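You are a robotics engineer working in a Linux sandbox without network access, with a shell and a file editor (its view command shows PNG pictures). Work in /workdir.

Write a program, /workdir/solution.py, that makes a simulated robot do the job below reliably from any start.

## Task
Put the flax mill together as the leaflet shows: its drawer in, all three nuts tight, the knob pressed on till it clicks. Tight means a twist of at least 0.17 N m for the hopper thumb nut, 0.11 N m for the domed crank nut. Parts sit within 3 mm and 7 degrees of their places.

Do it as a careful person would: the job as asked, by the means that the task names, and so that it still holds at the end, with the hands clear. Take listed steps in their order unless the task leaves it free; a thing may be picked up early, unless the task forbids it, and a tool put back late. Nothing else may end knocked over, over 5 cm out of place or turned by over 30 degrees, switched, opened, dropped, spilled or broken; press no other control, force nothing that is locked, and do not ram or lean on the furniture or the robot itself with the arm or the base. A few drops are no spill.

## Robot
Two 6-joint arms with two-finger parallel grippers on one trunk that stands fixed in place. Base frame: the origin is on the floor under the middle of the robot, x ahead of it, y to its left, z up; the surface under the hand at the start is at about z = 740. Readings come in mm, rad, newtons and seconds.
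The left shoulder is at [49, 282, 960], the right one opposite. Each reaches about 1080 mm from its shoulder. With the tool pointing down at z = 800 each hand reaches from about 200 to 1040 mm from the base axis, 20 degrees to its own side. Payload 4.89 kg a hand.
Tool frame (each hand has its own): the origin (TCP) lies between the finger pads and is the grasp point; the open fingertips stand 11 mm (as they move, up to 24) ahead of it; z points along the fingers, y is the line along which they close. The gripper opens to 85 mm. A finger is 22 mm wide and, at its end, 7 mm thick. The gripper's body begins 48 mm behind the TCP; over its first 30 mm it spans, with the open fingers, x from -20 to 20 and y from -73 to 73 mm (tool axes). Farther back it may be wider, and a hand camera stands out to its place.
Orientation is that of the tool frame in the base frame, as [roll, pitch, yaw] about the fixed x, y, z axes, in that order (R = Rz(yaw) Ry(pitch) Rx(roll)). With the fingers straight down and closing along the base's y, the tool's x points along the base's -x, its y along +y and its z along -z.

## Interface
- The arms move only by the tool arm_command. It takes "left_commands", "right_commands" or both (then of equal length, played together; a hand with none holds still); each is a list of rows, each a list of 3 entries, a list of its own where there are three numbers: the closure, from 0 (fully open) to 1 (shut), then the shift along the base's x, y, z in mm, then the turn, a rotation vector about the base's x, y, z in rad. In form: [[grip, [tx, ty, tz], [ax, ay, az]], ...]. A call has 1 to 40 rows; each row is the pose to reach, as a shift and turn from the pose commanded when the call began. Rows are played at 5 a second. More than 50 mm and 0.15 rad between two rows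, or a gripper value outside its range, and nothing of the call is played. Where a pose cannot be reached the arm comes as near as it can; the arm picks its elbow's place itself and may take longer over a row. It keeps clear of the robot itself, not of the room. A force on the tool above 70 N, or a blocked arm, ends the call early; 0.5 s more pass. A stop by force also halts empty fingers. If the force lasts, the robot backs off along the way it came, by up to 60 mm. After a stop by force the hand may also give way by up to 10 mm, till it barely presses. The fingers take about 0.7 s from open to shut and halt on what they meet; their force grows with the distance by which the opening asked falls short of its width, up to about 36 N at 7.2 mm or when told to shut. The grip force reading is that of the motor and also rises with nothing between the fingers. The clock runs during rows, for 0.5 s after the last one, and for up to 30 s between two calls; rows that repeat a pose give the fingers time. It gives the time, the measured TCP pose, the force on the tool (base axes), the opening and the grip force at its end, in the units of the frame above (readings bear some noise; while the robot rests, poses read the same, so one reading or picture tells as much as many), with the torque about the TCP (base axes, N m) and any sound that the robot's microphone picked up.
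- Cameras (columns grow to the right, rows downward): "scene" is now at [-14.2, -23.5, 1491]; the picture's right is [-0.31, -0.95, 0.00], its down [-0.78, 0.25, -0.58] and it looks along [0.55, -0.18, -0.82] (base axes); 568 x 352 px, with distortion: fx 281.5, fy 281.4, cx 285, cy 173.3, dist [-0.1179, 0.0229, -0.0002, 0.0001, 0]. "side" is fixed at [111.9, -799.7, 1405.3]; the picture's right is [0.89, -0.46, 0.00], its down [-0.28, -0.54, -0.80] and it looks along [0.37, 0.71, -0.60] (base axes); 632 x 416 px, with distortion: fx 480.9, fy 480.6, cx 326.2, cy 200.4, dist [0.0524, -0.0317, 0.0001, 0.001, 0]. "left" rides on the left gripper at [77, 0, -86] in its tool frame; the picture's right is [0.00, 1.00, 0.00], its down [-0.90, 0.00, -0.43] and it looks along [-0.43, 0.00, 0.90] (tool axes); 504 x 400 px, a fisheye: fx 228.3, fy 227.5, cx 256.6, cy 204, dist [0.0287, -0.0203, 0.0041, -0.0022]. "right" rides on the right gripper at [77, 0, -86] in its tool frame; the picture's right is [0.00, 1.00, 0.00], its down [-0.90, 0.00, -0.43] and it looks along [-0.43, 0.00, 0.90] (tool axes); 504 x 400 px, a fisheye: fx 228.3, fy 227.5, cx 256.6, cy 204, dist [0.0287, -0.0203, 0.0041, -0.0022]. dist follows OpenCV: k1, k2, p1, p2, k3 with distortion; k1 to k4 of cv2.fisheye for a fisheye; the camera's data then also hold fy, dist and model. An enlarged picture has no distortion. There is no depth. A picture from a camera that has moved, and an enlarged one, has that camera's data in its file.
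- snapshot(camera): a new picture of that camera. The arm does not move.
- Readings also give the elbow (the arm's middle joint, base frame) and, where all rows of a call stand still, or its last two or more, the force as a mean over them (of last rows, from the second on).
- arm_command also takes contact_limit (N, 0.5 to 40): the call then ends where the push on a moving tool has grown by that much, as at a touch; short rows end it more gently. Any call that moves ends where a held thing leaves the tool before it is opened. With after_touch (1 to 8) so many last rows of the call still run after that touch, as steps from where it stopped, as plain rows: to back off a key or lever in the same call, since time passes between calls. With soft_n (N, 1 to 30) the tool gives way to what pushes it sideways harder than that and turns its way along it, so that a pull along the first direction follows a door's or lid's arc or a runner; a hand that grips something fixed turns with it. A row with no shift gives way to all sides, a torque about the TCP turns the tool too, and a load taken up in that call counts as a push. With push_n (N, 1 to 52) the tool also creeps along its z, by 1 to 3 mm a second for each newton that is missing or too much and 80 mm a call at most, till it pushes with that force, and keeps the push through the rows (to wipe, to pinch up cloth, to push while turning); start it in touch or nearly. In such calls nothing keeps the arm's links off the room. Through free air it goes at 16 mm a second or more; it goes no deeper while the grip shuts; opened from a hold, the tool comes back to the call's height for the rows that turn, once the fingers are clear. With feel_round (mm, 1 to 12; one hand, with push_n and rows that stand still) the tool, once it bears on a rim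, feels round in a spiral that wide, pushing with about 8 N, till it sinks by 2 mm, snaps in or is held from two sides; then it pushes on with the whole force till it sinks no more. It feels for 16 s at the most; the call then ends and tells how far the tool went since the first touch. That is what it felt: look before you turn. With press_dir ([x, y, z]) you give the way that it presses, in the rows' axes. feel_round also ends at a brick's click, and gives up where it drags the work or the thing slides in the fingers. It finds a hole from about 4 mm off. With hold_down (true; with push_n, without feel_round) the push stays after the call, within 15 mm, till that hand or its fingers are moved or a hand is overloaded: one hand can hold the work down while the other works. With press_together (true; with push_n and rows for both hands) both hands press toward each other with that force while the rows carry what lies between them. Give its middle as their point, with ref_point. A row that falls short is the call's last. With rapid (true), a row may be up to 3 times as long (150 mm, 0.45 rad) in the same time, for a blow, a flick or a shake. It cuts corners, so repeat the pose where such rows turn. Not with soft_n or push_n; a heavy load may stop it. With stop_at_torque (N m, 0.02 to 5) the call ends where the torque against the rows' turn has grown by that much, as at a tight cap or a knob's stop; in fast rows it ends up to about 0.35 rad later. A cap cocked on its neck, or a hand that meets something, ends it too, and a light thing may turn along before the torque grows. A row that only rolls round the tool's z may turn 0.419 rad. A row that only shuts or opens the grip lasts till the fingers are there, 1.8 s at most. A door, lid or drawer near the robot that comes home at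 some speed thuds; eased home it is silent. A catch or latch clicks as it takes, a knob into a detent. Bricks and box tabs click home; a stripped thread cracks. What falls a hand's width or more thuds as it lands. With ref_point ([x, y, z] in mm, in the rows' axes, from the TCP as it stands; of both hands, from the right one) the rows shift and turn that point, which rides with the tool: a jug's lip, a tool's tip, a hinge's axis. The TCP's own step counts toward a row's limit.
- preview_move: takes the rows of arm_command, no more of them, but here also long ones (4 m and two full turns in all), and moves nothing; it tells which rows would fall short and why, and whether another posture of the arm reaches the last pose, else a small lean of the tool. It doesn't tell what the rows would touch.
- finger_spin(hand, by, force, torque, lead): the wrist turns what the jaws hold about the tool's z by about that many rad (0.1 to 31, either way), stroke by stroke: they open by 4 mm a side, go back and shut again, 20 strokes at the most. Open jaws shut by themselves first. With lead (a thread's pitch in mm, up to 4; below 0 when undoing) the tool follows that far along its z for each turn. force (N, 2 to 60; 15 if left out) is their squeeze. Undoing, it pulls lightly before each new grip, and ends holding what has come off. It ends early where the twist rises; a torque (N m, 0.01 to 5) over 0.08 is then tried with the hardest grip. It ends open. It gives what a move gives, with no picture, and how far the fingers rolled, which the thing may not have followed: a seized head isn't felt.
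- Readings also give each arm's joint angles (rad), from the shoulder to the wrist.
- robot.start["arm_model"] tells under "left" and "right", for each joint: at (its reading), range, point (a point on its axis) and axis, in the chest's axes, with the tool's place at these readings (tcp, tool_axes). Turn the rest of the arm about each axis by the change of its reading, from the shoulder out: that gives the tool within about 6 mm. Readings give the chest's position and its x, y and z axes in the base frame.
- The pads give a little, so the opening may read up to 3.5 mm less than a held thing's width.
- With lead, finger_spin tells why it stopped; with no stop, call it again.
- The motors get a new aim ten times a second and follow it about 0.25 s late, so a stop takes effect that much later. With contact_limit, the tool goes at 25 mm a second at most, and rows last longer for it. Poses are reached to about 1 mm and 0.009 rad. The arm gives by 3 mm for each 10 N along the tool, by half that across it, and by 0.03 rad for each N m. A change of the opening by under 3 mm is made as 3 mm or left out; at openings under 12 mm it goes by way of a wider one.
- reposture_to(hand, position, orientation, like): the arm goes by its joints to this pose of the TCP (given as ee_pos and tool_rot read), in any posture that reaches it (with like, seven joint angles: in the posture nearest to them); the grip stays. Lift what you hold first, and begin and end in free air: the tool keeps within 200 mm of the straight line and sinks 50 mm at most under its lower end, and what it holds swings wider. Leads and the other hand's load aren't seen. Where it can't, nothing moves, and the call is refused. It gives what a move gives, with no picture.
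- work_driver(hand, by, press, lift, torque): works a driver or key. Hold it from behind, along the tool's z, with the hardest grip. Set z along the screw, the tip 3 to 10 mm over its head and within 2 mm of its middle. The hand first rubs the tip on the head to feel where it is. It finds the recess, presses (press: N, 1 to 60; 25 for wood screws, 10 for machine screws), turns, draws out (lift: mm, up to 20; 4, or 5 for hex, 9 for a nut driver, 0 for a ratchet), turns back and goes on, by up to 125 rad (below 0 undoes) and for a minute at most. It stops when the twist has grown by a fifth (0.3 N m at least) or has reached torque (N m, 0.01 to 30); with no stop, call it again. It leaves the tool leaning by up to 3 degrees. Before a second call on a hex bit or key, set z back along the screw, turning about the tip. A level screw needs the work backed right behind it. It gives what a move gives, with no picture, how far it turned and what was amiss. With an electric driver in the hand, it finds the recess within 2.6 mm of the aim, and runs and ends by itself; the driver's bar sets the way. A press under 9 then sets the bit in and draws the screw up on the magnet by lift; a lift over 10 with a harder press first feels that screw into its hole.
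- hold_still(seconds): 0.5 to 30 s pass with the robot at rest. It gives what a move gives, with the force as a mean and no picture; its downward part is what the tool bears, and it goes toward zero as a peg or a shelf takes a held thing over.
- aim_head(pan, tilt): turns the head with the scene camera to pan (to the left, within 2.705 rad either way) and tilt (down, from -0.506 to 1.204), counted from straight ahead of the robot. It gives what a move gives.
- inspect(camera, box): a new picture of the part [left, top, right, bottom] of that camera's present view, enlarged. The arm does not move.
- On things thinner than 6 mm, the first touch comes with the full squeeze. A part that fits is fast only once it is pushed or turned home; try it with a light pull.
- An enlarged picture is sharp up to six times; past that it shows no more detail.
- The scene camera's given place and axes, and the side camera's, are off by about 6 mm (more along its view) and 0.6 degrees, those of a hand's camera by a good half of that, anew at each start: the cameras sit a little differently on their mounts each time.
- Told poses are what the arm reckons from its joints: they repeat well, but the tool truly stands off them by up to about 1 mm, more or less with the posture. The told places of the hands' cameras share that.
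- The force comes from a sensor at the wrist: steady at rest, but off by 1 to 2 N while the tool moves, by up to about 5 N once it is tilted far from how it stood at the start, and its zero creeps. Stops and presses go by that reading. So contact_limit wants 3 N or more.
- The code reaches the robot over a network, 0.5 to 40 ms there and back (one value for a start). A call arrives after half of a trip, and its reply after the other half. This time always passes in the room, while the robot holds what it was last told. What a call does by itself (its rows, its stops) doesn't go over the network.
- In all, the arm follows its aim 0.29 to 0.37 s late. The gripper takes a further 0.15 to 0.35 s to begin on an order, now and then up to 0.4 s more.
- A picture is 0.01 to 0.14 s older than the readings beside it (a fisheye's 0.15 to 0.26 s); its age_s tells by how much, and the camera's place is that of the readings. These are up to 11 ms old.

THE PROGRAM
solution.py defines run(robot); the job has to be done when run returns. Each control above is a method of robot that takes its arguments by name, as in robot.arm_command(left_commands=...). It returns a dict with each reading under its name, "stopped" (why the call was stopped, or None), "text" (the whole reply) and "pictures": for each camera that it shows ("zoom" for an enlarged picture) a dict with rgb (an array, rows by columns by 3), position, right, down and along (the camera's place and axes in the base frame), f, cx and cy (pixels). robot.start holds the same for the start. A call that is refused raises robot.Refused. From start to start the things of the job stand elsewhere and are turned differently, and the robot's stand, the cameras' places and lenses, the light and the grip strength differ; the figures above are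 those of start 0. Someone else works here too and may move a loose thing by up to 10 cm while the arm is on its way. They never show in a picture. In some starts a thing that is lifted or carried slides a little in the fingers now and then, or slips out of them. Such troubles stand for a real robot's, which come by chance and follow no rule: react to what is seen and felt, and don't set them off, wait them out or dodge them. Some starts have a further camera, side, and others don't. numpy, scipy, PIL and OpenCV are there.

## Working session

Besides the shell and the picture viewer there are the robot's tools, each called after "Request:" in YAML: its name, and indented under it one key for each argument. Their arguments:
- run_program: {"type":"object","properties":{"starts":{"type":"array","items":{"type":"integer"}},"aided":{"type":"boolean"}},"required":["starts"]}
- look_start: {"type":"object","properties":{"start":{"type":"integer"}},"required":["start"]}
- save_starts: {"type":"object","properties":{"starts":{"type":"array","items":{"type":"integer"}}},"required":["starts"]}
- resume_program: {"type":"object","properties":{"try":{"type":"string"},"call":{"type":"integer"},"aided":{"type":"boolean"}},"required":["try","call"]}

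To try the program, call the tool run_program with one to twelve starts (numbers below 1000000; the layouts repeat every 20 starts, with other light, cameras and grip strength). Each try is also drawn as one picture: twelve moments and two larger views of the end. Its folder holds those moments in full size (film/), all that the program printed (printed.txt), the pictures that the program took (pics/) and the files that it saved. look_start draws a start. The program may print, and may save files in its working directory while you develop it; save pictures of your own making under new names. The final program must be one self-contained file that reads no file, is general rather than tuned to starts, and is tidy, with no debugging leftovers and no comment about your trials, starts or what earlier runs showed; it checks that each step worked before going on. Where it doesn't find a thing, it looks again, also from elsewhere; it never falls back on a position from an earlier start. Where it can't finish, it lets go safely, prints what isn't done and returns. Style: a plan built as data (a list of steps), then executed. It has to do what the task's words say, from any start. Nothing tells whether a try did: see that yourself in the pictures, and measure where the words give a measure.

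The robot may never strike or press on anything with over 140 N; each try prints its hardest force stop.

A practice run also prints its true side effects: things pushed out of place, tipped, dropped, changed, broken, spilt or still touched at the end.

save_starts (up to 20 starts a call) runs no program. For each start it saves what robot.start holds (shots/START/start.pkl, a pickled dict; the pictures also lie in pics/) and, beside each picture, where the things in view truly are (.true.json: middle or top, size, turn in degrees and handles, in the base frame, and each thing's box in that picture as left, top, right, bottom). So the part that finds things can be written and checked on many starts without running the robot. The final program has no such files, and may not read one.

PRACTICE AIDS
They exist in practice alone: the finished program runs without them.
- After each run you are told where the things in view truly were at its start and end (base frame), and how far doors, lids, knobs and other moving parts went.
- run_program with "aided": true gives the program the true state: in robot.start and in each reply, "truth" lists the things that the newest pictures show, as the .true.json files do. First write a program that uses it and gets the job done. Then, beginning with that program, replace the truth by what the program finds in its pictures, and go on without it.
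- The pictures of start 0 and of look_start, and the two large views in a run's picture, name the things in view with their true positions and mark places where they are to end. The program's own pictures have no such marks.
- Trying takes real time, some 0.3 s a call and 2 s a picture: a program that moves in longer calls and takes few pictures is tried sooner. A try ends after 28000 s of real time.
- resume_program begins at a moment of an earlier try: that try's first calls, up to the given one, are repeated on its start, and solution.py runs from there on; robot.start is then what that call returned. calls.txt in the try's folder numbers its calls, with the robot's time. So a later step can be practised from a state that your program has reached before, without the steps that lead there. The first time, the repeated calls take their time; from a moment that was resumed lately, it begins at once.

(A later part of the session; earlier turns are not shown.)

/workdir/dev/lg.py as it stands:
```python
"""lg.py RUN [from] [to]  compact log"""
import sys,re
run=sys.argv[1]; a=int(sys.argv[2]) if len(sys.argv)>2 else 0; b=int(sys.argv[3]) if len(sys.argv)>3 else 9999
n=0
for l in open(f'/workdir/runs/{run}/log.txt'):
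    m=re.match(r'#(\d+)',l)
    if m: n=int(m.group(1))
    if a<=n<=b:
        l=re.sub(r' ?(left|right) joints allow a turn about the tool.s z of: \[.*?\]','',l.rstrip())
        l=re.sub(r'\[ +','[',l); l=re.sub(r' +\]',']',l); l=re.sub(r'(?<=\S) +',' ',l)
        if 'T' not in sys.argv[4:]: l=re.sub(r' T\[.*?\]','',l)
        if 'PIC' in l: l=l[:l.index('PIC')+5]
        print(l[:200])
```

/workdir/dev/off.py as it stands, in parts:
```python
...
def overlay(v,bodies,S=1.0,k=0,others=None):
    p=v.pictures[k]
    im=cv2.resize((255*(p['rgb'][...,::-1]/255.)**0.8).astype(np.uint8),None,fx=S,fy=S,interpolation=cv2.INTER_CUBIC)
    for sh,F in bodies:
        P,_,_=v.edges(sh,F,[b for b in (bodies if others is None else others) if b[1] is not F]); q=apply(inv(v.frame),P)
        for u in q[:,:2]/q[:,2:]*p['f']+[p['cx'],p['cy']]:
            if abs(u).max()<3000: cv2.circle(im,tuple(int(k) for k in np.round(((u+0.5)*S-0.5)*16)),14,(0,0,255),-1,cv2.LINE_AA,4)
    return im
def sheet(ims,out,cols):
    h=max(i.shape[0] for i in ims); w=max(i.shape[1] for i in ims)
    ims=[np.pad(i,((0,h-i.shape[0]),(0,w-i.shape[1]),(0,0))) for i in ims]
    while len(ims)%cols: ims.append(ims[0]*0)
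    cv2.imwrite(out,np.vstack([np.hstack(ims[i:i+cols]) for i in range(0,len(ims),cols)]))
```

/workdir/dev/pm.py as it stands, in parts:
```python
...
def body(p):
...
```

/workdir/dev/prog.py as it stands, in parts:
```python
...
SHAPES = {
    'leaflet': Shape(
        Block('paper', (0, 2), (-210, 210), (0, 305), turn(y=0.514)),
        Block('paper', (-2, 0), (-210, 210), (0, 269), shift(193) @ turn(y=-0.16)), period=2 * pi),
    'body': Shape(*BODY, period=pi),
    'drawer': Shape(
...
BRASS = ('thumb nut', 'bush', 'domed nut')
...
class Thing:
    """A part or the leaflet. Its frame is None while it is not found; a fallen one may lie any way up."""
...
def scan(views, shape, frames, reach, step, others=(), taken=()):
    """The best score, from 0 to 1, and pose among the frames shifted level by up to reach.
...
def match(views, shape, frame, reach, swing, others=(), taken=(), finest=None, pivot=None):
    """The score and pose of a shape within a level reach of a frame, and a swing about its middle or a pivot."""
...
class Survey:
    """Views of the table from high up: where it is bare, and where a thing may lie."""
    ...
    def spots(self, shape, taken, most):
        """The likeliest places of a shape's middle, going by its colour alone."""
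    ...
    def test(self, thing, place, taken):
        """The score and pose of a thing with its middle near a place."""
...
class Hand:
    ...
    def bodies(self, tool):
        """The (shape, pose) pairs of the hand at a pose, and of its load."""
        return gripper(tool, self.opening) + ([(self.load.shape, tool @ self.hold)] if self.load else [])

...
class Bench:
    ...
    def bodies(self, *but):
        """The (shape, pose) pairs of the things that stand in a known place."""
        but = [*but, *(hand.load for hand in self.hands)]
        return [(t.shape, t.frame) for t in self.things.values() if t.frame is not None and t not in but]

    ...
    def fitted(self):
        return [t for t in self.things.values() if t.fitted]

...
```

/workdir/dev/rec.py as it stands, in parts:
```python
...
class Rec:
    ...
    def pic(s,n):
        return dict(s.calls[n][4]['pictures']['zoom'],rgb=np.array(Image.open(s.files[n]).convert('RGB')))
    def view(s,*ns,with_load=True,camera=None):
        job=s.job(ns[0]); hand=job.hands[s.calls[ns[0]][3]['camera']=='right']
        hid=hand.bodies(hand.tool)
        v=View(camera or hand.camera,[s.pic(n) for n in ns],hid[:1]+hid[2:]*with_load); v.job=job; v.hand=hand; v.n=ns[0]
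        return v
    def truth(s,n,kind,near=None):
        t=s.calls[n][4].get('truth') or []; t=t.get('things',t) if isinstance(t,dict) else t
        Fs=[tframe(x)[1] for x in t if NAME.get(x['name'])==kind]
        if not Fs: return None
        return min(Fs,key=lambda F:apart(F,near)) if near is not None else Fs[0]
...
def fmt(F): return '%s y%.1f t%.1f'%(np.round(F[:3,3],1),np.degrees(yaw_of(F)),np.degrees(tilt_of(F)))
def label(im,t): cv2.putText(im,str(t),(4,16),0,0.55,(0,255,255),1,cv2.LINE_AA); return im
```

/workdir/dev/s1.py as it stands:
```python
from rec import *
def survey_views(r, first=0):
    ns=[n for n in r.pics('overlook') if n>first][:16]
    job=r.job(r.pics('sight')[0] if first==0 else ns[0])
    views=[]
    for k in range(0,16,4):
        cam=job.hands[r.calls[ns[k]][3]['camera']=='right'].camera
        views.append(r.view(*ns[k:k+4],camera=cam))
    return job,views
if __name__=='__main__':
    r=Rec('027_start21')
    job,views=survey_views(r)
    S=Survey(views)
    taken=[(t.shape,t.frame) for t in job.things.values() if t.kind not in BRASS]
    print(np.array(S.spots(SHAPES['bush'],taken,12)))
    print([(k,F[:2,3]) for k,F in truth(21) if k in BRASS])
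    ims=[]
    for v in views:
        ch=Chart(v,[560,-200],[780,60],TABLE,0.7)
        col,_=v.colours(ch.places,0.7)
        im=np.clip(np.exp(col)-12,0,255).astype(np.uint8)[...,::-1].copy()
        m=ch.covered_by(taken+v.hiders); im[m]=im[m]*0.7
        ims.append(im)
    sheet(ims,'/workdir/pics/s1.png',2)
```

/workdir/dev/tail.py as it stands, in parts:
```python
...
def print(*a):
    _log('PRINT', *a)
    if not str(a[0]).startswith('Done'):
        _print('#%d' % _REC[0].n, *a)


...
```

View /workdir/pics/s1.png

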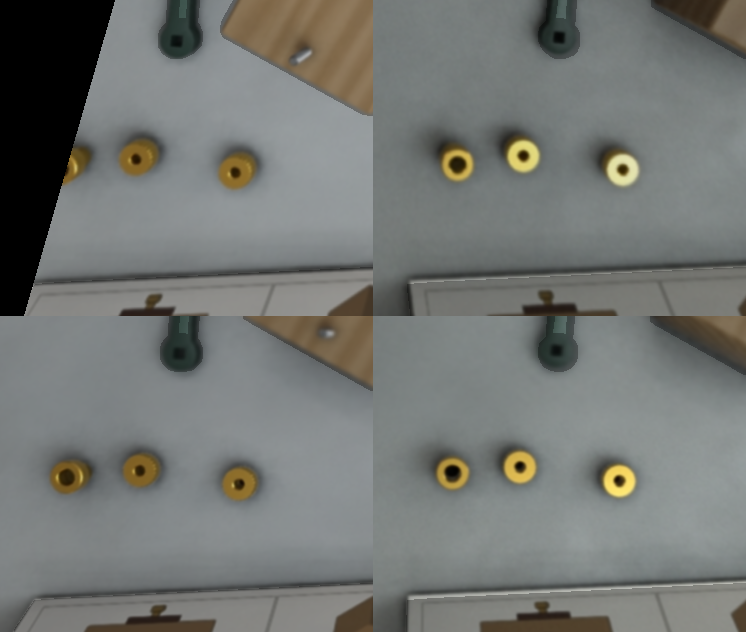

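```bash
cd /workdir/dev; cat > s2.py <<'EOF'
from s1 import *
r=Rec('027_start21')
job,views=survey_views(r)
S=Survey(views)
taken=[(t.shape,t.frame) for t in job.things.values() if t.kind not in BRASS]
for sp in S.spots(SHAPES['bush'],taken,12):
    print(sp[:2],[(k,round(f[0],2),f[1][:2,3].round()) for k in BRASS for f in [S.test(Thing(k),sp,taken)]])
EOF
python3 s2.py; cd ..; python3 dev/lg.py 027_start22 283 296;  python3 dev/lg.py 027_start22 296 400 | grep -v 'overlook' | grep -v '^ *\(leaflet\|drawer\|hopper\|cover\|ring\|spindle\|collar\|bush\|thumb\)'
```

```text
[464.56 -83.45] [('thumb nut', 0.31, array([464., -85.])), ('bush', 0.29, array([463., -87.])), ('domed nut', 0.47, array([463., -86.]))]
[ 670.43 -143.01] [('thumb nut', 0.43, array([ 668., -144.])), ('bush', 0.45, array([ 667., -145.])), ('domed nut', 0.4, array([ 669., -145.]))]
[673.33 -27.58] [('thumb nut', 0.4, array([673., -31.])), ('bush', 0.23, array([671., -32.])), ('domed nut', 0.32, array([676., -29.]))]
[ 664.38 -100.04] [('thumb nut', 0.45, array([663., -99.])), ('bush', 0.29, array([ 662., -100.])), ('domed nut', 0.39, array([664., -98.]))]
[ 667.45 -130.49] [('thumb nut', 0.43, array([ 669., -144.])), ('bush', 0.46, array([ 666., -145.])), ('domed nut', 0.42, array([ 670., -145.]))]
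#283 t638 leave>is_seated PIC r
      match crank 0.41 moved [0.6 0.5 0.]
   = is_seated True crank [541.6 -45.4 895.] y135.9 t12.6 ERR [1.2 -2.8 18.] y-0.1 tt12
PRINT Done: put the crank on.
STEP 14 start the domed nut
#285 t642 pick>travel R13 [340.2 -140.4 951.3] y-0 o37.4 F[0.3 0.7 -0.1]
#286 t642 pick>sight PIC r
      match domed nut 0.41 moved [0.4 -0.4 0.]
      match domed nut 0.43 moved [0.3 0. 0.]
   = sight True domed nut [320.4 -140.8 740.] y0.0 t0.0 ERR [-0.6 0.2 -0.] y0.0 tt0
#288 t645 pick>travel R10 [320. -141. 788.7] y15 o37.4 F[0. 0.5 1.]
#289 t645 pick>sight PIC r
      match domed nut 0.48 moved [0.7 0.3 0.]
      match domed nut 0.48 moved [0. 0. 0.]
   = sight True domed nut [321. -140.3 740.] y0.0 t0.0 ERR [-0. 0.7 0.] y0.0 tt0
#290 t647 pick>grab R4 [321.3 -140.6 766.7] y15 o37.4 F[0.2 0.5 0.5] contact=5
#291 t648 pick>grab>open R1 [321.2 -140.6 766.7] y15 o24.1 F[-0.3 0.3 0.4]
#292 t648 pick>look_at_load PIC r
      match domed nut 0.44 moved [0. 0. 0.]
   = pick True score 0.46 domed nut [321. -140.4 740.] y14.9 t0.0 ERR [-0. 0.6 0.] y0.0 tt1 HOLD [0.3 -0.4 17.7]
#293 t650 inspect_host>travel R34 [322. -140. 817.4] y16 o0.0 F[-0.3 0.3 -0.7] STOP 5 (right): the held thing left the tool; the commanded pose is now the measured one
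PRINT Trying to start the domed nut: the domed nut has left the fingers.
#294 t651 start_afresh>let_go L1 [400.1 500. 1089.9] y-0 o67.0 F[0.6 1.4 -1.3] contact=30
#295 t657 start_afresh>let_go R3 [321.7 -140.5 951.3] y16 o0.0 F[0.1 0.4 -0.3] contact=30
#296 t660 start_afresh>look_round>overlook R13 [519.9 -240. 1189.] y0 o85.3 F[0.3 0.4 -0.1]
   = find_mill True MB 239
   = look_round
        body [541.6 -45.4 740.] y-101.7 t0.0 ERR [-0.4 -1.4 0.] y0.3 tt0
        crank [541.4 -45.2 895.] y135.9 t12.6 ERR [1. -2.6 18.] y-0.1 tt12
        knob [480.2 120. 740.] y-45.2 t0.0 ERR [0.2 -0. 0.] y0.0 tt0
        domed nut [359.6 -153.3 751.9] y-16.7 t90.0 ERR [-8.4 1.7 13.9] y0.0 tt90
STEP 14 start the domed nut
#316 t680 cpu8 park>travel L10 [399.2 500.1 1089.3] y-0 o85.3 F[0.5 1.5 -1.2]
#317 t683 is_seated>travel R12 [541.5 -44.2 917.3] y-0 o85.3 F[0. 0.6 0.1]
#318 t683 is_seated PIC r
      match domed nut 0.01 moved [-0.2 -1.2 0.]
#319 t687 is_seated>travel R16 [541.5 -44.2 917.] y-60 o85.3 F[0.1 0.2 0.2]
#320 t687 is_seated PIC r
      match domed nut 0.02 moved [2.8 0.5 0.]
   = is_seated False domed nut [359.6 -153.3 751.9] y-16.7 t90.0 ERR [-8.4 1.7 13.9] y0.0 tt90
#321 t691 move_aside>examine>travel R15 [368.1 -156. 826.8] y-60 o85.3 F[-0.2 0.6 0.1]
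#322 t691 move_aside>examine PIC r
#323 t696 move_aside>examine>travel R23 [368.3 -155.7 826.6] y30 o85.3 F[0.1 0.5 0.4]
#324 t696 move_aside>examine PIC r
   = examine [0.19, 0.37, 0.22] domed nut [359.9 -153.1 751.9] y-14.1 t90.0 ERR [-8.1 1.9 13.9] y0.0 tt90
#326 t705 move_aside>travel R33 [383.7 -159. 793.5] y166 o38.2 F[0.1 -0.1 0.3]
#327 t707 move_aside>grab R4 [383.9 -159.1 768.2] y166 o38.2 F[-0.3 -0.1 -0.1] contact=5
#328 t708 move_aside>grab>open R1 [383.9 -159.1 768.2] y166 o24.1 F[0.4 0.1 0.]
#330 t713 move_aside>put_down>travel R22 [348.6 -148.8 781.2] y135 o24.1 F[-0.6 0. -0.9]
#331 t715 move_aside>put_down R1 [348.7 -148.9 766.1] y135 o24.1 F[-0.8 -0.3 1.1] contact=4 STOP 1 (right): TOUCH
#332 t716 move_aside>put_down>release>open R1 [348.7 -149. 766.1] y135 o37.4 F[-0.6 0.2 -0.1]
#333 t718 move_aside>put_down R4 [348.6 -148.9 947.4] y135 o37.4 F[-0.4 0.6 -0.5]
#334 t723 move_aside>examine>travel R23 [359.7 -159.6 838.9] y90 o85.3 F[-0.1 0.2 0.5]
#335 t723 move_aside>examine PIC r
#336 t729 move_aside>examine>travel R27 [360.1 -159.9 826.4] y-30 o85.3 F[0.2 0.1 0.6]
#337 t729 move_aside>examine PIC r
   = examine [0.3, 0.33, 0.26] domed nut [360. -167.8 751.9] y93.8 t90.0 ERR [0. -7.8 11.9] y0.0 tt180
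#339 t738 move_aside>travel R35 [358.5 -141.8 793.6] y94 o37.1 F[-0.2 -0.5 -0.4]
#340 t741 move_aside>grab R4 [358.8 -141.9 764.8] y94 o37.1 F[-0.3 0. -0.5] contact=5
#341 t742 move_aside>grab>open R1 [358.8 -142. 764.5] y94 o23.0 F[-0.6 -0.4 -0.4]
#343 t746 move_aside>put_down>travel R19 [360.7 -172.4 783.2] y90 o23.0 F[0.4 0.7 0.7]
#344 t748 move_aside>put_down R1 [360.1 -173.1 770.3] y90 o23.0 F[-0.5 1.3 1.3] contact=4 STOP 1 (right): TOUCH
#345 t749 move_aside>put_down>release>open R1 [360.1 -173.2 770.3] y90 o37.1 F[-0.8 0.8 0.3]
#346 t751 move_aside>put_down R4 [359.7 -172.9 952.] y90 o37.1 F[-0.7 0.6 0.2]
#347 t755 move_aside>examine>travel R18 [359.5 -159.7 838.6] y120 o85.0 F[0. 0.2 0.3]
#348 t755 move_aside>examine PIC r
#349 t761 move_aside>examine>travel R23 [359.6 -160.8 826.5] y30 o85.0 F[0.1 0.3 0.2]
#350 t761 move_aside>examine PIC r
   = examine [0.19, 0.34, 0.19] domed nut [359.1 -149.3 751.9] y-93.0 t90.0 ERR [0.1 7.7 16.9] y0.0 tt90
#352 t770 move_aside>travel R35 [358.2 -174.7 793.7] y-93 o37.1 F[-0.2 -0.1 0.3]
#353 t772 move_aside>grab R4 [358.3 -174.8 764.7] y-93 o37.1 F[-0.3 -0.1 0.7] contact=5
#354 t774 move_aside>grab>open R1 [358.2 -174.9 764.7] y-93 o23.8 F[-0.6 -0.4 0.4]
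#356 t779 move_aside>put_down>travel R24 [351. -150.9 783.2] y-45 o23.0 F[-0.3 0.5 -0.5]
#357 t781 move_aside>put_down R1 [351.4 -150.9 766.6] y-45 o23.0 F[-0.2 0.6 1.3] contact=4 STOP 1 (right): TOUCH
#358 t782 move_aside>put_down>release>open R1 [351.4 -151. 766.6] y-45 o37.1 F[-0.3 0.3 -0.3]
#359 t784 move_aside>put_down R4 [350.6 -150.5 952.] y-45 o37.1 F[-0.3 0. -1.1]
#360 t788 move_aside>examine>travel R17 [360.2 -160.2 838.4] y-60 o85.3 F[0. 0.4 0.]
#361 t788 move_aside>examine PIC r
#362 t794 move_aside>examine>travel R23 [359.7 -159.8 826.2] y30 o85.3 F[0.5 0.4 0.2]
#363 t794 move_aside>examine PIC r
   = examine [0.31, 0.27, 0.24] domed nut [361.8 -160. 740.] y-0.0 t0.0 ERR [0.8 1. 0.] y0.0 tt180
#365 t797 pick>travel R8 [379.5 -150.3 938.2] y30 o37.4 F[-0.2 -0.1 -0.1]
#366 t797 pick>sight PIC r
      match domed nut 0.47 moved [-0.4 -0.4 0.]
      match domed nut 0.47 moved [0. 0. 0.]
   = sight True domed nut [361.3 -160.4 740.] y0.0 t0.0 ERR [0.3 0.6 0.] y0.0 tt180
#368 t800 pick>travel R12 [361.1 -159.8 788.7] y30 o37.4 F[-0.3 0.4 0.]
#369 t800 pick>sight PIC r
      match domed nut 0.44 moved [1. 0.7 0.]
      match domed nut 0.44 moved [0. 0. 0.]
   = sight True domed nut [362.2 -159.8 740.] y0.0 t0.0 ERR [1.2 1.2 0.] y0.0 tt180
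#370 t803 pick>grab R4 [362. -160.2 767.3] y30 o37.4 F[-0.6 0.3 0.] contact=5
#371 t804 pick>grab>open R1 [362. -160.2 767.2] y30 o24.1 F[-0.6 -0.1 -0.1]
#372 t804 pick>look_at_load PIC r
      match domed nut 0.38 moved [0.3 0.3 0.]
   = pick True score 0.38 domed nut [362.6 -159.5 740.] y30.2 t0.0 ERR [1.6 1.5 0.] y0.0 tt179 HOLD [1.3 -0.2 18.2]
#373 t811 inspect_host>travel R32 [463. -48.5 953.7] y-177 o24.1 F[-0.4 0.3 -0.4]
#374 t811 inspect_host>sight_mill PIC r
      match mill 0.35 moved [-0.6 1.2 0.]
   = sight_mill body [541.2 -44.3 740.] y-102.0 t0.0 ERR [-0.8 -0.3 0.] y0.0 tt0
#375 t811 inspect_host PIC r
      match spindle 0.45 moved [-0.4 -0.4 0.]
   = inspect_host spindle [540.8 -44. 808.] y44.6 t0.0 ERR [-1.2 0. -0.] y-1.4 tt1
#376 t815 lower R7 [541.6 -43.4 948.6] y-177 o24.1 F[-0.1 0.2 0.2]
#377 t815 lower>sight_load>look_at_load PIC r
   = sight_load slid [0. 39.2] domed nut [540.2 -43.2 921.1] y-176.9 t0.2 ERR [-2.8 -0.2 0.1] y0.0 tt180 HOLD [1.5 -0.3 18.6]
#378 t817 lower R4 [542.6 -44.3 939.5] y-177 o24.1 F[-0.6 0.4 0.8] contact=5 STOP 4 (right): TOUCH
#379 t834 lower R3 [543.4 -47.1 939.4] y-177 o24.1 F[1.2 1.1 4.5] push_n=6 feel_ro=3 the right tool went since the first touch: [0.5, -2.6, 0.0]
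#380 t835 lower>rise R1 [543.5 -47.1 939.4] y-177 o24.1 F[0.1 0.6 1.] contact=5 STOP 1 (right): TOUCH
#381 t837 inspect_host>travel R7 [460.8 -48.9 953.5] y-177 o24.1 F[0.4 0.3 0.]
#382 t837 inspect_host>sight_mill PIC r
      match mill 0.31 moved [0. -0.6 0.]
   = sight_mill body [541.5 -45.3 740.] y-102.3 t0.0 ERR [-0.5 -1.3 -0.] y-0.3 tt0
#383 t837 inspect_host PIC r
      match spindle 0.41 moved [0. -0.4 0.]
   = inspect_host spindle [541.1 -45.4 808.] y44.0 t0.1 ERR [-0.9 -0.4 0.] y-1.0 tt0
#384 t841 lower R7 [541.3 -46.2 948.8] y-177 o24.1 F[0. -0.1 -0.2]
#385 t841 lower>sight_load>look_at_load PIC r
   = sight_load slid [0. 40.4] domed nut [540. -45.9 921.2] y-177.1 t0.1 ERR [-3. 0.1 0.2] y0.0 tt179 HOLD [1.7 -0.1 18.8]
#386 t843 lower R4 [542.1 -45.7 939.4] y-177 o24.1 F[-0.1 0.1 1.1] contact=5 STOP 4 (right): TOUCH
#387 t860 lower R3 [542.8 -48.5 939.5] y-178 o24.1 F[1.2 1.4 6.] push_n=6 feel_ro=3 the right tool went since the first touch: [0.5, -2.7, 0.1]
#388 t862 lower>rise R1 [542.7 -48.6 939.6] y-177 o24.1 F[0.5 1. 1.9] contact=5 STOP 1 (right): TOUCH
#389 t864 inspect_host>travel R7 [461.3 -49.3 953.6] y-177 o24.1 F[-0.1 0.2 -0.2]
#390 t864 inspect_host>sight_mill PIC r
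      match mill 0.30 moved [0. 0.6 0.]
   = sight_mill body [541.4 -45.1 740.] y-102.6 t0.0 ERR [-0.6 -1.1 -0.] y-0.6 tt0
#391 t864 inspect_host PIC r
      match spindle 0.37 moved [-0.2 -0.2 0.]
   = inspect_host spindle [540.8 -45.4 808.] y43.3 t0.1 ERR [-1.2 -0.4 0.] y-0.7 tt0
#392 t868 lower R7 [541.5 -45.7 948.2] y-177 o24.1 F[-0.5 0. -0.1]
#393 t868 lower>sight_load>look_at_load PIC r
   = sight_load slid [0.1 41.] domed nut [539.8 -45.7 920.9] y-177.2 t0.3 ERR [-3.2 0.3 -0.1] y0.0 tt179 HOLD [1.5 0.3 18.2]
#394 t869 lower R4 [542.9 -45.4 939.4] y-177 o24.1 F[-0.4 0.5 1.4] contact=5 STOP 4 (right): TOUCH
#395 t887 lower R3 [544.1 -45. 939.4] y-178 o24.1 F[-1.1 1.6 6.1] push_n=6 feel_ro=3 the right tool went since the first touch: [2.0, 0.3, 0.0]
#396 t888 lower>rise R1 [544. -45. 939.5] y-178 o24.1 F[-0.7 0.5 1.8] contact=5 STOP 1 (right): TOUCH
PRINT Trying to start the domed nut: the domed nut does not go down to its place.
#397 t889 start_afresh>let_go L1 [399.7 500. 1089.4] y-0 o85.3 F[0.7 1.8 -0.6] contact=30
#398 t890 start_afresh>let_go R1 [544.3 -45.9 953.5] y-178 o24.1 F[-0.2 0. -0.9] contact=30
#400 t893 start_afresh>let_go>put_down>travel R12 [401.5 -42. 782.8] y135 o24.1 F[0.1 0.1 -0.3]
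```

```bash
cd /workdir/dev; cat > s3.py <<'EOF'
from rec import *
import sys
r=Rec(sys.argv[1])
ims=[]
for n in map(int,sys.argv[2:]):
    p=r.pic(n); im=cv2.resize((255*(p['rgb'][...,::-1]/255.)**0.8).astype(np.uint8),(330,330),interpolation=cv2.INTER_AREA)
    ims.append(label(im.copy(),n))
sheet(ims,'/workdir/pics/s3.png',4)
EOF
python3 s3.py 027_start22 286 289 322 324 335 337 348 350 361 363 366 369
```

```text
(no output)
```

View /workdir/pics/s3.png

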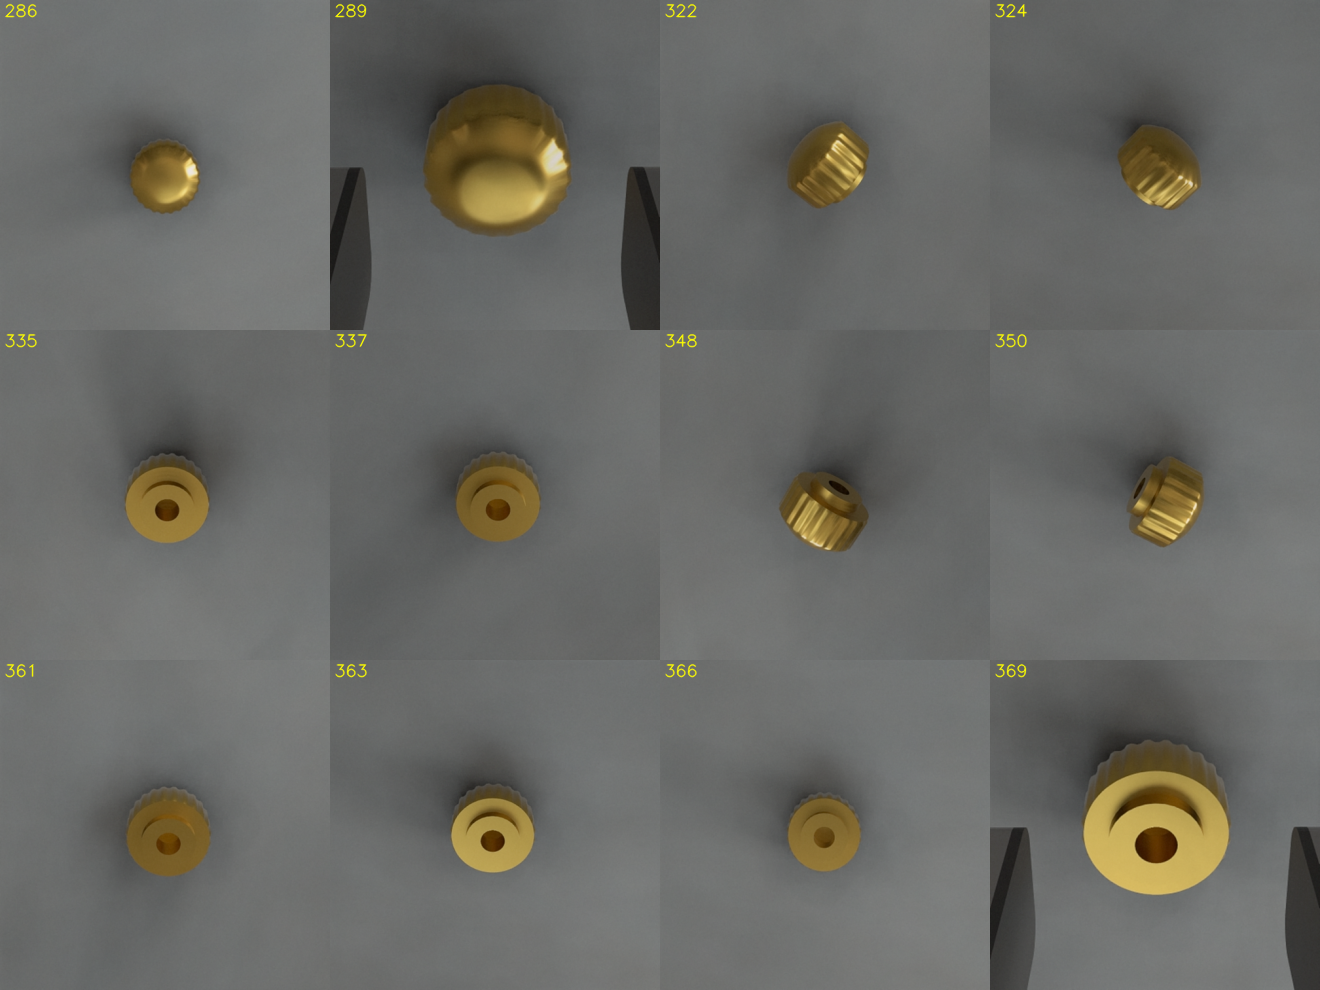

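```bash
cd /workdir; python3 dev/lg.py 027_start25 38 38 | tail -17 | head -3; python3 dev/lg.py 027_start25 39 135 | grep -v 'overlook' | grep -v '^ *\(leaflet\|hopper\|cover\|ring\|spindle\|collar\|bush\|thumb\|knob\|domed\|crank\)' | grep -v PIC
```

```text
   = look_round
        leaflet [628.7 137.2 740.] y-9.4 t0.0 ERR [1. 1.1 0.] y-0.4 tt0
        body [322.5 -26.5 740.] y155.3 t0.0 ERR [-0.5 0.5 0.] y0.3 tt0
#39 t80 cpu21 park>travel R14 [399.6 -499.8 1089.5] y-0 o85.1 F[0. 0.2 -0.3]
#41 t83 pick>travel L12 [281.1 167.3 873.2] y-80 o70.3 F[0.5 0.6 -0.1]
      match drawer 0.45 moved [0.3 0.8 0.]
   = sight True drawer [275.6 201.9 740.] y-170.7 t0.0 ERR [-1.4 0.3 0.] y0.3 tt0
#44 t86 pick>travel L10 [277.3 188.6 807.1] y-81 o70.3 F[0.3 0. -0.1]
      match drawer 0.43 moved [0. 0. 0.]
   = sight True drawer [275.6 202. 740.] y-170.8 t0.0 ERR [-1.4 0.4 0.] y0.2 tt0
#46 t89 pick>grab L4 [277.7 188.4 770.] y-81 o70.3 F[-0.3 0.4 -0.2] contact=5
#47 t91 pick>grab>open L1 [277.7 188.4 770.2] y-81 o55.9 F[0.4 0.3 0.]
      match drawer 0.34 moved [-1.3 -0.4 0.]
   = pick True score 0.35 drawer [274.7 201.2 740.] y-170.7 t0.0 ERR [-1.3 0.6 -0.] y0.3 tt0 HOLD [-19.7 0.1 9.2]
#49 t94 inspect_host>travel L12 [392.8 122.7 891.7] y-115 o55.9 F[0.6 -0.1 -0.8]
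      match body 0.20 moved [-5.5 -9.9 0.]
   = sight_mill body [317.3 -36.6 740.] y149.3 t0.0 ERR [-5.7 -9.6 0.] y-5.7 tt0
   = inspect_host body [317.3 -36.7 740.] y149.3 t0.0 ERR [-5.7 -9.7 0.] y-5.7 tt0
#51 t97 L5 [388.1 78.8 829.7] y-121 o55.9 F[1.1 -1.1 3.3]
#52 t100 L3 [388.3 81.6 782.4] y-121 o55.9 F[0.4 0.2 -0.2] contact=5
   = sight_load slid [16.8 22.2] drawer [393. 85.8 737.1] y149.2 t26.5 ERR [-6.4 -13.7 4.1] y0.2 tt34 HOLD [-11. 0.4 -2.6]
#54 t102 L8 [387.6 81.3 783.4] y-121 o55.9 F[-0.3 -0.3 -0.8] contact=6 STOP 3 (left): TOUCH
#55 t104 L5 [381.3 73.5 790.3] y-120 o55.9 F[2.9 3.9 -0.6]
   = sight_load slid [12.5 25.] drawer [394.4 97. 740.4] y149.9 t4.3 ERR [1.4 3.3 -11.6] y-0.1 tt15 HOLD [-8.3 0.1 -2.7]
#57 t108 L5 [375.1 60.7 801.2] y-121 o55.9 F[0.6 -0.2 -0.5] contact=6 STOP 4 (left): TOUCH
#58 t109 L3 [379.6 67.1 802.1] y-121 o55.9 F[1. -0.5 -0.7]
   = sight_load slid [0.1 23.6] drawer [395. 93.3 754.2] y149.5 t0.2 ERR [2.5 5.9 -13.8] y0.5 tt11 HOLD [-7.4 0.6 -3.1]
#60 t113 L5 [372.7 55.6 800.3] y-121 o55.9 F[0.6 -0.8 -0.1] contact=6 STOP 4 (left): TOUCH
#61 t114 L3 [378.7 66.9 799.] y-121 o55.9 F[0.3 -0.1 -0.7]
   = sight_load slid [0. 23.7] drawer [394.3 93.5 751.4] y149.1 t0.2 ERR [2.8 6.1 -13.6] y0.1 tt11 HOLD [-7.7 0.4 -2.3]
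#63 t118 L5 [368. 51. 799.9] y-121 o55.9 F[0. -0.3 -1.5] contact=6 STOP 4 (left): TOUCH
#64 t119 L3 [377.8 67.3 800.4] y-121 o55.9 F[0.8 -0.4 -0.6]
   = sight_load slid [0.1 24.] drawer [393.1 93.9 752.9] y149.1 t0.1 ERR [2.6 6.5 -13.1] y0.1 tt11 HOLD [-7.8 0.5 -3.]
#66 t123 L5 [367.8 45.8 800.3] y-121 o55.9 F[0.1 -0.6 -0.5] contact=6 STOP 4 (left): TOUCH
#67 t124 L3 [380.6 66.3 800.6] y-121 o55.9 F[1. 0.5 -0.5]
   = sight_load slid [0.2 24.] drawer [396.2 92.6 752.9] y149.7 t0.2 ERR [3.2 5.9 -13.1] y-0.3 tt11 HOLD [-7.8 0.6 -2.7]
#69 t128 L5 [364.5 42.8 802.6] y-121 o55.9 F[0.5 -0.3 -0.4] contact=6 STOP 5 (left): TOUCH
#70 t130 L3 [378.9 66.5 803.4] y-121 o55.9 F[0.2 -0.4 -0.9]
PRINT Trying to start the drawer in its slot: the drawer does not go into the slot.
#71 t134 start_afresh>let_go L3 [378.6 66.9 910.1] y-121 o55.9 F[0.5 0. -0.9] contact=30
#72 t135 start_afresh>let_go R1 [400. -499.6 1089.6] y-0 o85.1 F[0.4 0.4 0.3] contact=30
#74 t138 start_afresh>let_go>put_down>travel L9 [341. 240.8 803.4] y-135 o55.9 F[0.8 -0.3 -0.7]
#75 t140 start_afresh>let_go>put_down L1 [341.2 241.1 777.5] y-135 o55.9 F[0.8 -0.9 -0.3] contact=4
#76 t141 start_afresh>let_go>put_down>release>open L1 [341.2 241.1 777.5] y-135 o70.3 F[1.2 -0.3 0.4]
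#77 t142 start_afresh>let_go>put_down L3 [340.5 241.2 881.3] y-135 o70.3 F[1.3 -0.2 0.7]
   = find_mill True MB 236
   = look_round
        body [300.7 -67.2 740.] y150.3 t0.0 ERR [-0.3 0.8 0.] y0.3 tt0
        drawer [363.2 262.8 740.] y135.1 t0.0 ERR [8.6 9.1 0.] y0.1 tt0
STEP 1 start the drawer in its slot
#98 t175 cpu15 move_aside>examine>park>travel R10 [399.5 -499.6 1089.6] y-0 o85.1 F[0. 0.2 -0.3]
#99 t178 move_aside>examine>travel L12 [340.3 240. 898.1] y-0 o85.1 F[0.3 0.1 -0.1]
#101 t183 move_aside>examine>travel L21 [340.6 239.6 897.6] y-150 o85.1 F[0.5 0.4 -0.3]
   = examine [0.44, 0.19, 0.16, 0.16, 0.32] drawer [354. 254.9 740.] y134.9 t0.0 ERR [-0.7 1.3 -0.] y-0.1 tt0
#104 t214 pick>travel L4 [330. 231.1 873.2] y-135 o70.3 F[0.5 -0.1 0.2]
      match drawer 0.48 moved [0. -0.5 0.]
   = sight True drawer [353.9 254.6 740.] y135.0 t0.0 ERR [-0.7 1. -0.] y0.0 tt0
#107 t218 pick>travel L10 [343.9 244.9 806.8] y-135 o70.3 F[0.5 -0.3 -0.8]
      match drawer 0.43 moved [-0.3 0. 0.]
   = sight True drawer [353.5 254.6 740.] y135.0 t0.0 ERR [-1.2 1. -0.] y-0.0 tt0
#109 t221 pick>grab L4 [343.4 244.6 769.6] y-135 o70.3 F[0.1 -0.1 0.5] contact=5
#110 t223 pick>grab>open L1 [343.2 244.6 769.7] y-135 o55.9 F[-0.6 0. 0.8]
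      match drawer 0.36 moved [-1.1 0. 0.]
   = pick True score 0.36 drawer [352. 254.6 740.] y135.3 t0.0 ERR [-1.6 -0. -0.] y0.3 tt0 HOLD [-17.5 0.3 7.7]
#112 t226 inspect_host>travel L11 [383. 75.3 891.1] y-120 o55.9 F[-0.3 0. -0.5]
      match body 0.34 moved [-0. 1.8 0.]
   = sight_mill body [300.6 -65.3 740.] y149.2 t0.0 ERR [-0.4 2.7 0.] y-0.8 tt0
   = inspect_host body [300.6 -65.3 740.] y149.2 t0.0 ERR [-0.4 2.7 0.] y-0.8 tt0
#114 t228 L5 [371.2 50.8 827.9] y-121 o55.9 F[0. -0.2 -0.8]
#115 t231 L3 [371.5 52.9 782.7] y-121 o55.9 F[0.1 -0.4 -0.7] contact=5
   = sight_load slid [0.1 35.7] drawer [377.5 65.3 753.] y149.2 t0.1 ERR [-1. 0.9 -0.] y0.2 tt0 HOLD [-18.6 0. 8.6]
#117 t235 L5 [340. -2.1 782.3] y-121 o55.9 F[0.1 0. -0.6] contact=6
#118 t236 release>open L1 [340.1 -2.2 782.3] y-121 o69.9 F[0. 0.7 0.]
PRINT Done: start the drawer in its slot.
STEP 2 push the drawer home
#119 t238 push_drawer_home>travel L6 [369.3 50. 878.8] y-121 o69.9 F[0.9 -0.5 -0.1]
#120 t240 push_drawer_home>open L1 [369.3 49.8 878.8] y-121 o0.0 F[0.8 -0.7 -0.3]
#121 t241 push_drawer_home L2 [369.4 49.6 813.3] y-121 o0.0 F[0.4 0.1 0.6]
#122 t242 push_drawer_home L1 [369.4 49.6 788.5] y-121 o0.0 F[0.1 -0.5 0.3] contact=5
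#123 t245 push_drawer_home L1 [345.5 11.4 788.] y-121 o0.0 F[0.4 2.5 0.] contact=5
#124 t247 push_drawer_home L8 [361.7 36.5 886.] y-121 o0.0 F[0. -0.4 -0.5]
#125 t249 push_drawer_home>open L1 [361.7 36.5 886.] y-121 o60.4 F[0.5 -0.2 -0.1]
      match mill 0.42 moved [-0.6 -2.4 0.]
   = sight_mill body [299.9 -67.7 740.] y149.1 t0.0 ERR [-1.1 0.3 0.] y-0.9 tt0
      match drawer 0.36 moved [0. 0. 0.]
PRINT Done: push the drawer home.
STEP 3 seat the burr ring
#127 t252 move_aside>examine>travel L8 [290.7 274.1 905.7] y-90 o85.1 F[-0.2 -0.7 0.2]
#129 t257 move_aside>examine>travel L21 [291.1 274.2 897.8] y60 o85.1 F[0.7 -0.4 0.]
   = examine [0.44] ring [246.2 317.6 740.] y-13.2 t0.0 ERR [-0.8 0.6 -0.] y-1.2 tt0
#132 t264 move_aside>travel L17 [249.6 317. 792.4] y-13 o58.5 F[0.3 0.4 -0.8]
#133 t266 move_aside>grab L4 [250. 317.1 768.2] y-13 o58.5 F[1.1 0.3 0.1] contact=5
#134 t268 move_aside>grab>open L1 [249.9 317.1 768.4] y-13 o55.1 F[0.7 0.5 -0.9]
```

```bash
cd /workdir/dev; cat > s4.py <<'EOF'
from rec import *
import sys
ims=[]
for a in sys.argv[1:]:
    run,n=a.split(':'); n=int(n)
    r=Rec(run); v=r.view(n); job=v.job
    T=r.truth(n,'body')
    mill=job.mill(); others=job.bodies(*job.fitted())
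    s,F=match([v],mill,job.body.frame,8,0.05,others,finest=0.6)
    print(run,n,'prior',fmt(job.body.frame),'true',fmt(T),'match %.2f'%s,fmt(F),'at prior',[round(scan([v],mill,[job.body.frame],st*3,st,others)[0],2) for st in (2.8,1.1,0.6)])
    im=overlay(v,[(mill,job.body.frame)],others=others)
    ims.append(label(cv2.resize(im,(500,500),interpolation=cv2.INTER_AREA),a))
sheet(ims,'/workdir/pics/s4.png',3)
EOF
cd ..; python3 dev/lg.py 027_start28 39 112 | grep -v 'overlook' | grep -v '^ *\(leaflet\|hopper\|cover\|ring\|spindle\|collar\|bush\|thumb\|knob\|domed\|crank\)' | tail -52 | grep -v 'sight_load>'; cd dev; python3 s4.py 027_start25:50 027_start25:113
```

```text
#74 t138 make_room>move_aside>put_down>travel R21 [320.6 -280.6 777.6] y-90 o57.6 F[0.1 -0.5 0.3]
#75 t139 make_room>move_aside>put_down R1 [320.1 -280.7 761.1] y-90 o57.3 F[0.3 0.1 -0.2] contact=4 STOP 1 (right): TOUCH
#76 t141 make_room>move_aside>put_down>release>open R1 [320.2 -280.7 761.2] y-90 o71.2 F[0.2 0. 0.]
#77 t142 make_room>move_aside>put_down R3 [320.1 -280.4 878.8] y-90 o71.2 F[0. -0.3 0.]
#78 t145 park>travel R11 [399.9 -499.4 1090.5] y-0 o71.2 F[0.1 -0.3 0.1]
#80 t149 pick>travel L15 [355.8 174.1 873.1] y103 o70.4 F[-0.7 0.2 -0.2]
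#81 t149 pick>sight PIC l
      match drawer 0.44 moved [0.3 -0.7 0.]
   = sight True drawer [364. 140.5 740.] y13.6 t0.0 ERR [0.2 -1.4 -0.] y-0.4 tt0
#83 t152 pick>travel L10 [359.9 154.3 807.2] y104 o70.4 F[0. 0. 0.5]
#84 t152 pick>sight PIC l
      match drawer 0.44 moved [-0.4 0.4 0.]
   = sight True drawer [363.9 140.8 740.] y13.7 t0.0 ERR [0.2 -1.2 0.] y-0.3 tt0
#85 t155 pick>grab L4 [360.9 154.2 769.7] y104 o70.4 F[-0.3 0.3 0.2] contact=5
#86 t158 pick>grab>open L1 [361. 154.2 770.] y104 o56.0 F[-0.5 0.3 0.4]
#87 t158 pick>look_at_load PIC l
      match drawer 0.35 moved [0.8 0.5 0.]
   = pick True score 0.35 drawer [364.7 141.7 740.] y13.7 t0.0 ERR [1. -0.2 -0.] y-0.3 tt0 HOLD [-19.4 0.5 9.]
#88 t163 inspect_host>travel L20 [297.2 -52.5 891.3] y2 o56.0 F[-0.5 0.4 -0.6]
#89 t163 inspect_host>sight_mill PIC l
      match body 0.33 moved [7.3 2.8 0.]
   = sight_mill body [468.7 -43.2 740.] y-87.1 t0.0 ERR [7.7 1.8 0.] y0.9 tt0
   = inspect_host body [468.7 -43.3 740.] y-87.1 t0.0 ERR [7.7 1.7 0.] y0.9 tt0
#90 t165 L5 [332.8 -49.7 829.8] y2 o56.0 F[-2.8 -1.3 5.4]
#91 t168 L3 [330.6 -49.7 782.7] y3 o56.0 F[-0.4 0.6 -0.2] contact=5
   = sight_load slid [7.8 26.5] drawer [325.5 -50.5 748.7] y-87.2 t25.6 ERR [12.4 0.2 8.7] y-0.2 tt22 HOLD [-14.4 0. 0.6]
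#93 t171 L8 [337.3 -49.4 780.6] y3 o56.0 F[0.7 1.2 -1.3] contact=6 STOP 5 (left): TOUCH
#94 t172 L3 [336.7 -49.5 781.6] y3 o56.0 F[0.3 1.8 -0.9]
   = sight_load slid [0.1 26.7] drawer [316.9 -51.3 753.6] y-86.9 t0.2 ERR [-0.2 -0.6 3.6] y0.1 tt4 HOLD [-14. -0.1 0.6]
#96 t176 L5 [343.7 -49. 783.3] y3 o56.0 F[1.8 1. -0.3] contact=6 STOP 4 (left): TOUCH
#97 t177 L3 [337.6 -49.4 780.8] y3 o56.0 F[1.1 2.1 -1.]
   = sight_load slid [0. 27.6] drawer [317.5 -51. 753.2] y-87.1 t0.7 ERR [-0.6 -0.3 5.2] y-0.1 tt4 HOLD [-14.1 -0.2 0.5]
#99 t180 L5 [338.5 -49.4 779.3] y3 o56.0 F[0.1 2. -0.6] contact=6 STOP 3 (left): TOUCH
#100 t181 L3 [338.5 -49.3 779.7] y3 o56.0 F[0.2 1.9 -0.2]
   = sight_load slid [0. 27.4] drawer [318.4 -50.9 752.1] y-87.1 t0.3 ERR [-0.6 -0.2 4.1] y-0.1 tt4 HOLD [-14.2 -0.3 0.5]
#102 t184 L5 [339.1 -49.5 780.2] y3 o56.0 F[1.2 2.5 -0.6] contact=6 STOP 3 (left): TOUCH
#103 t185 L3 [338.1 -50.9 781.1] y3 o56.0 F[0.6 2.4 -0.5]
   = sight_load slid [0.1 27.4] drawer [318.1 -52.3 753.4] y-87.1 t0.2 ERR [-1. -0.6 4.4] y-0.1 tt4 HOLD [-14.7 0.3 0.8]
#105 t188 L5 [339.3 -48.7 780.5] y3 o56.0 F[0.3 1.3 -0.9] contact=6 STOP 4 (left): TOUCH
#106 t189 L3 [338. -47.8 780.5] y3 o56.0 F[1.2 0.4 -1.1]
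   = sight_load slid [0. 27.] drawer [318.3 -49.4 752.5] y-87.3 t0.3 ERR [-0.7 -1.3 3.5] y0.7 tt3 HOLD [-14.6 0.2 0.3]
#108 t192 L5 [340.1 -48.5 782.2] y3 o56.0 F[0.2 2.2 0.8] contact=6 STOP 4 (left): TOUCH
#109 t193 L3 [337.2 -49. 784.] y3 o56.0 F[1.1 1.7 -0.8]
PRINT Trying to start the drawer in its slot: the drawer does not go into the slot.
#110 t198 start_afresh>let_go L3 [337.1 -48.8 890.1] y3 o56.0 F[0.8 1.7 -1.3] contact=30
#111 t199 start_afresh>let_go R1 [400. -499.3 1090.2] y-0 o71.2 F[0.2 -0.3 -0.3] contact=30
027_start25 50 prior [322.5 -26.5 740. ] y155.3 t0.0 true [323. -27. 740.] y155.0 t0.0 match 0.20 [317.  -36.3 740. ] y149.5 t0.0 at prior [0.27, 0.3, 0.3]
027_start25 113 prior [300.7 -67.2 740. ] y150.3 t0.0 true [301. -68. 740.] y150.0 t0.0 match 0.34 [300.7 -65.5 740. ] y149.3 t0.0 at prior [0.29, 0.32, 0.36]
```

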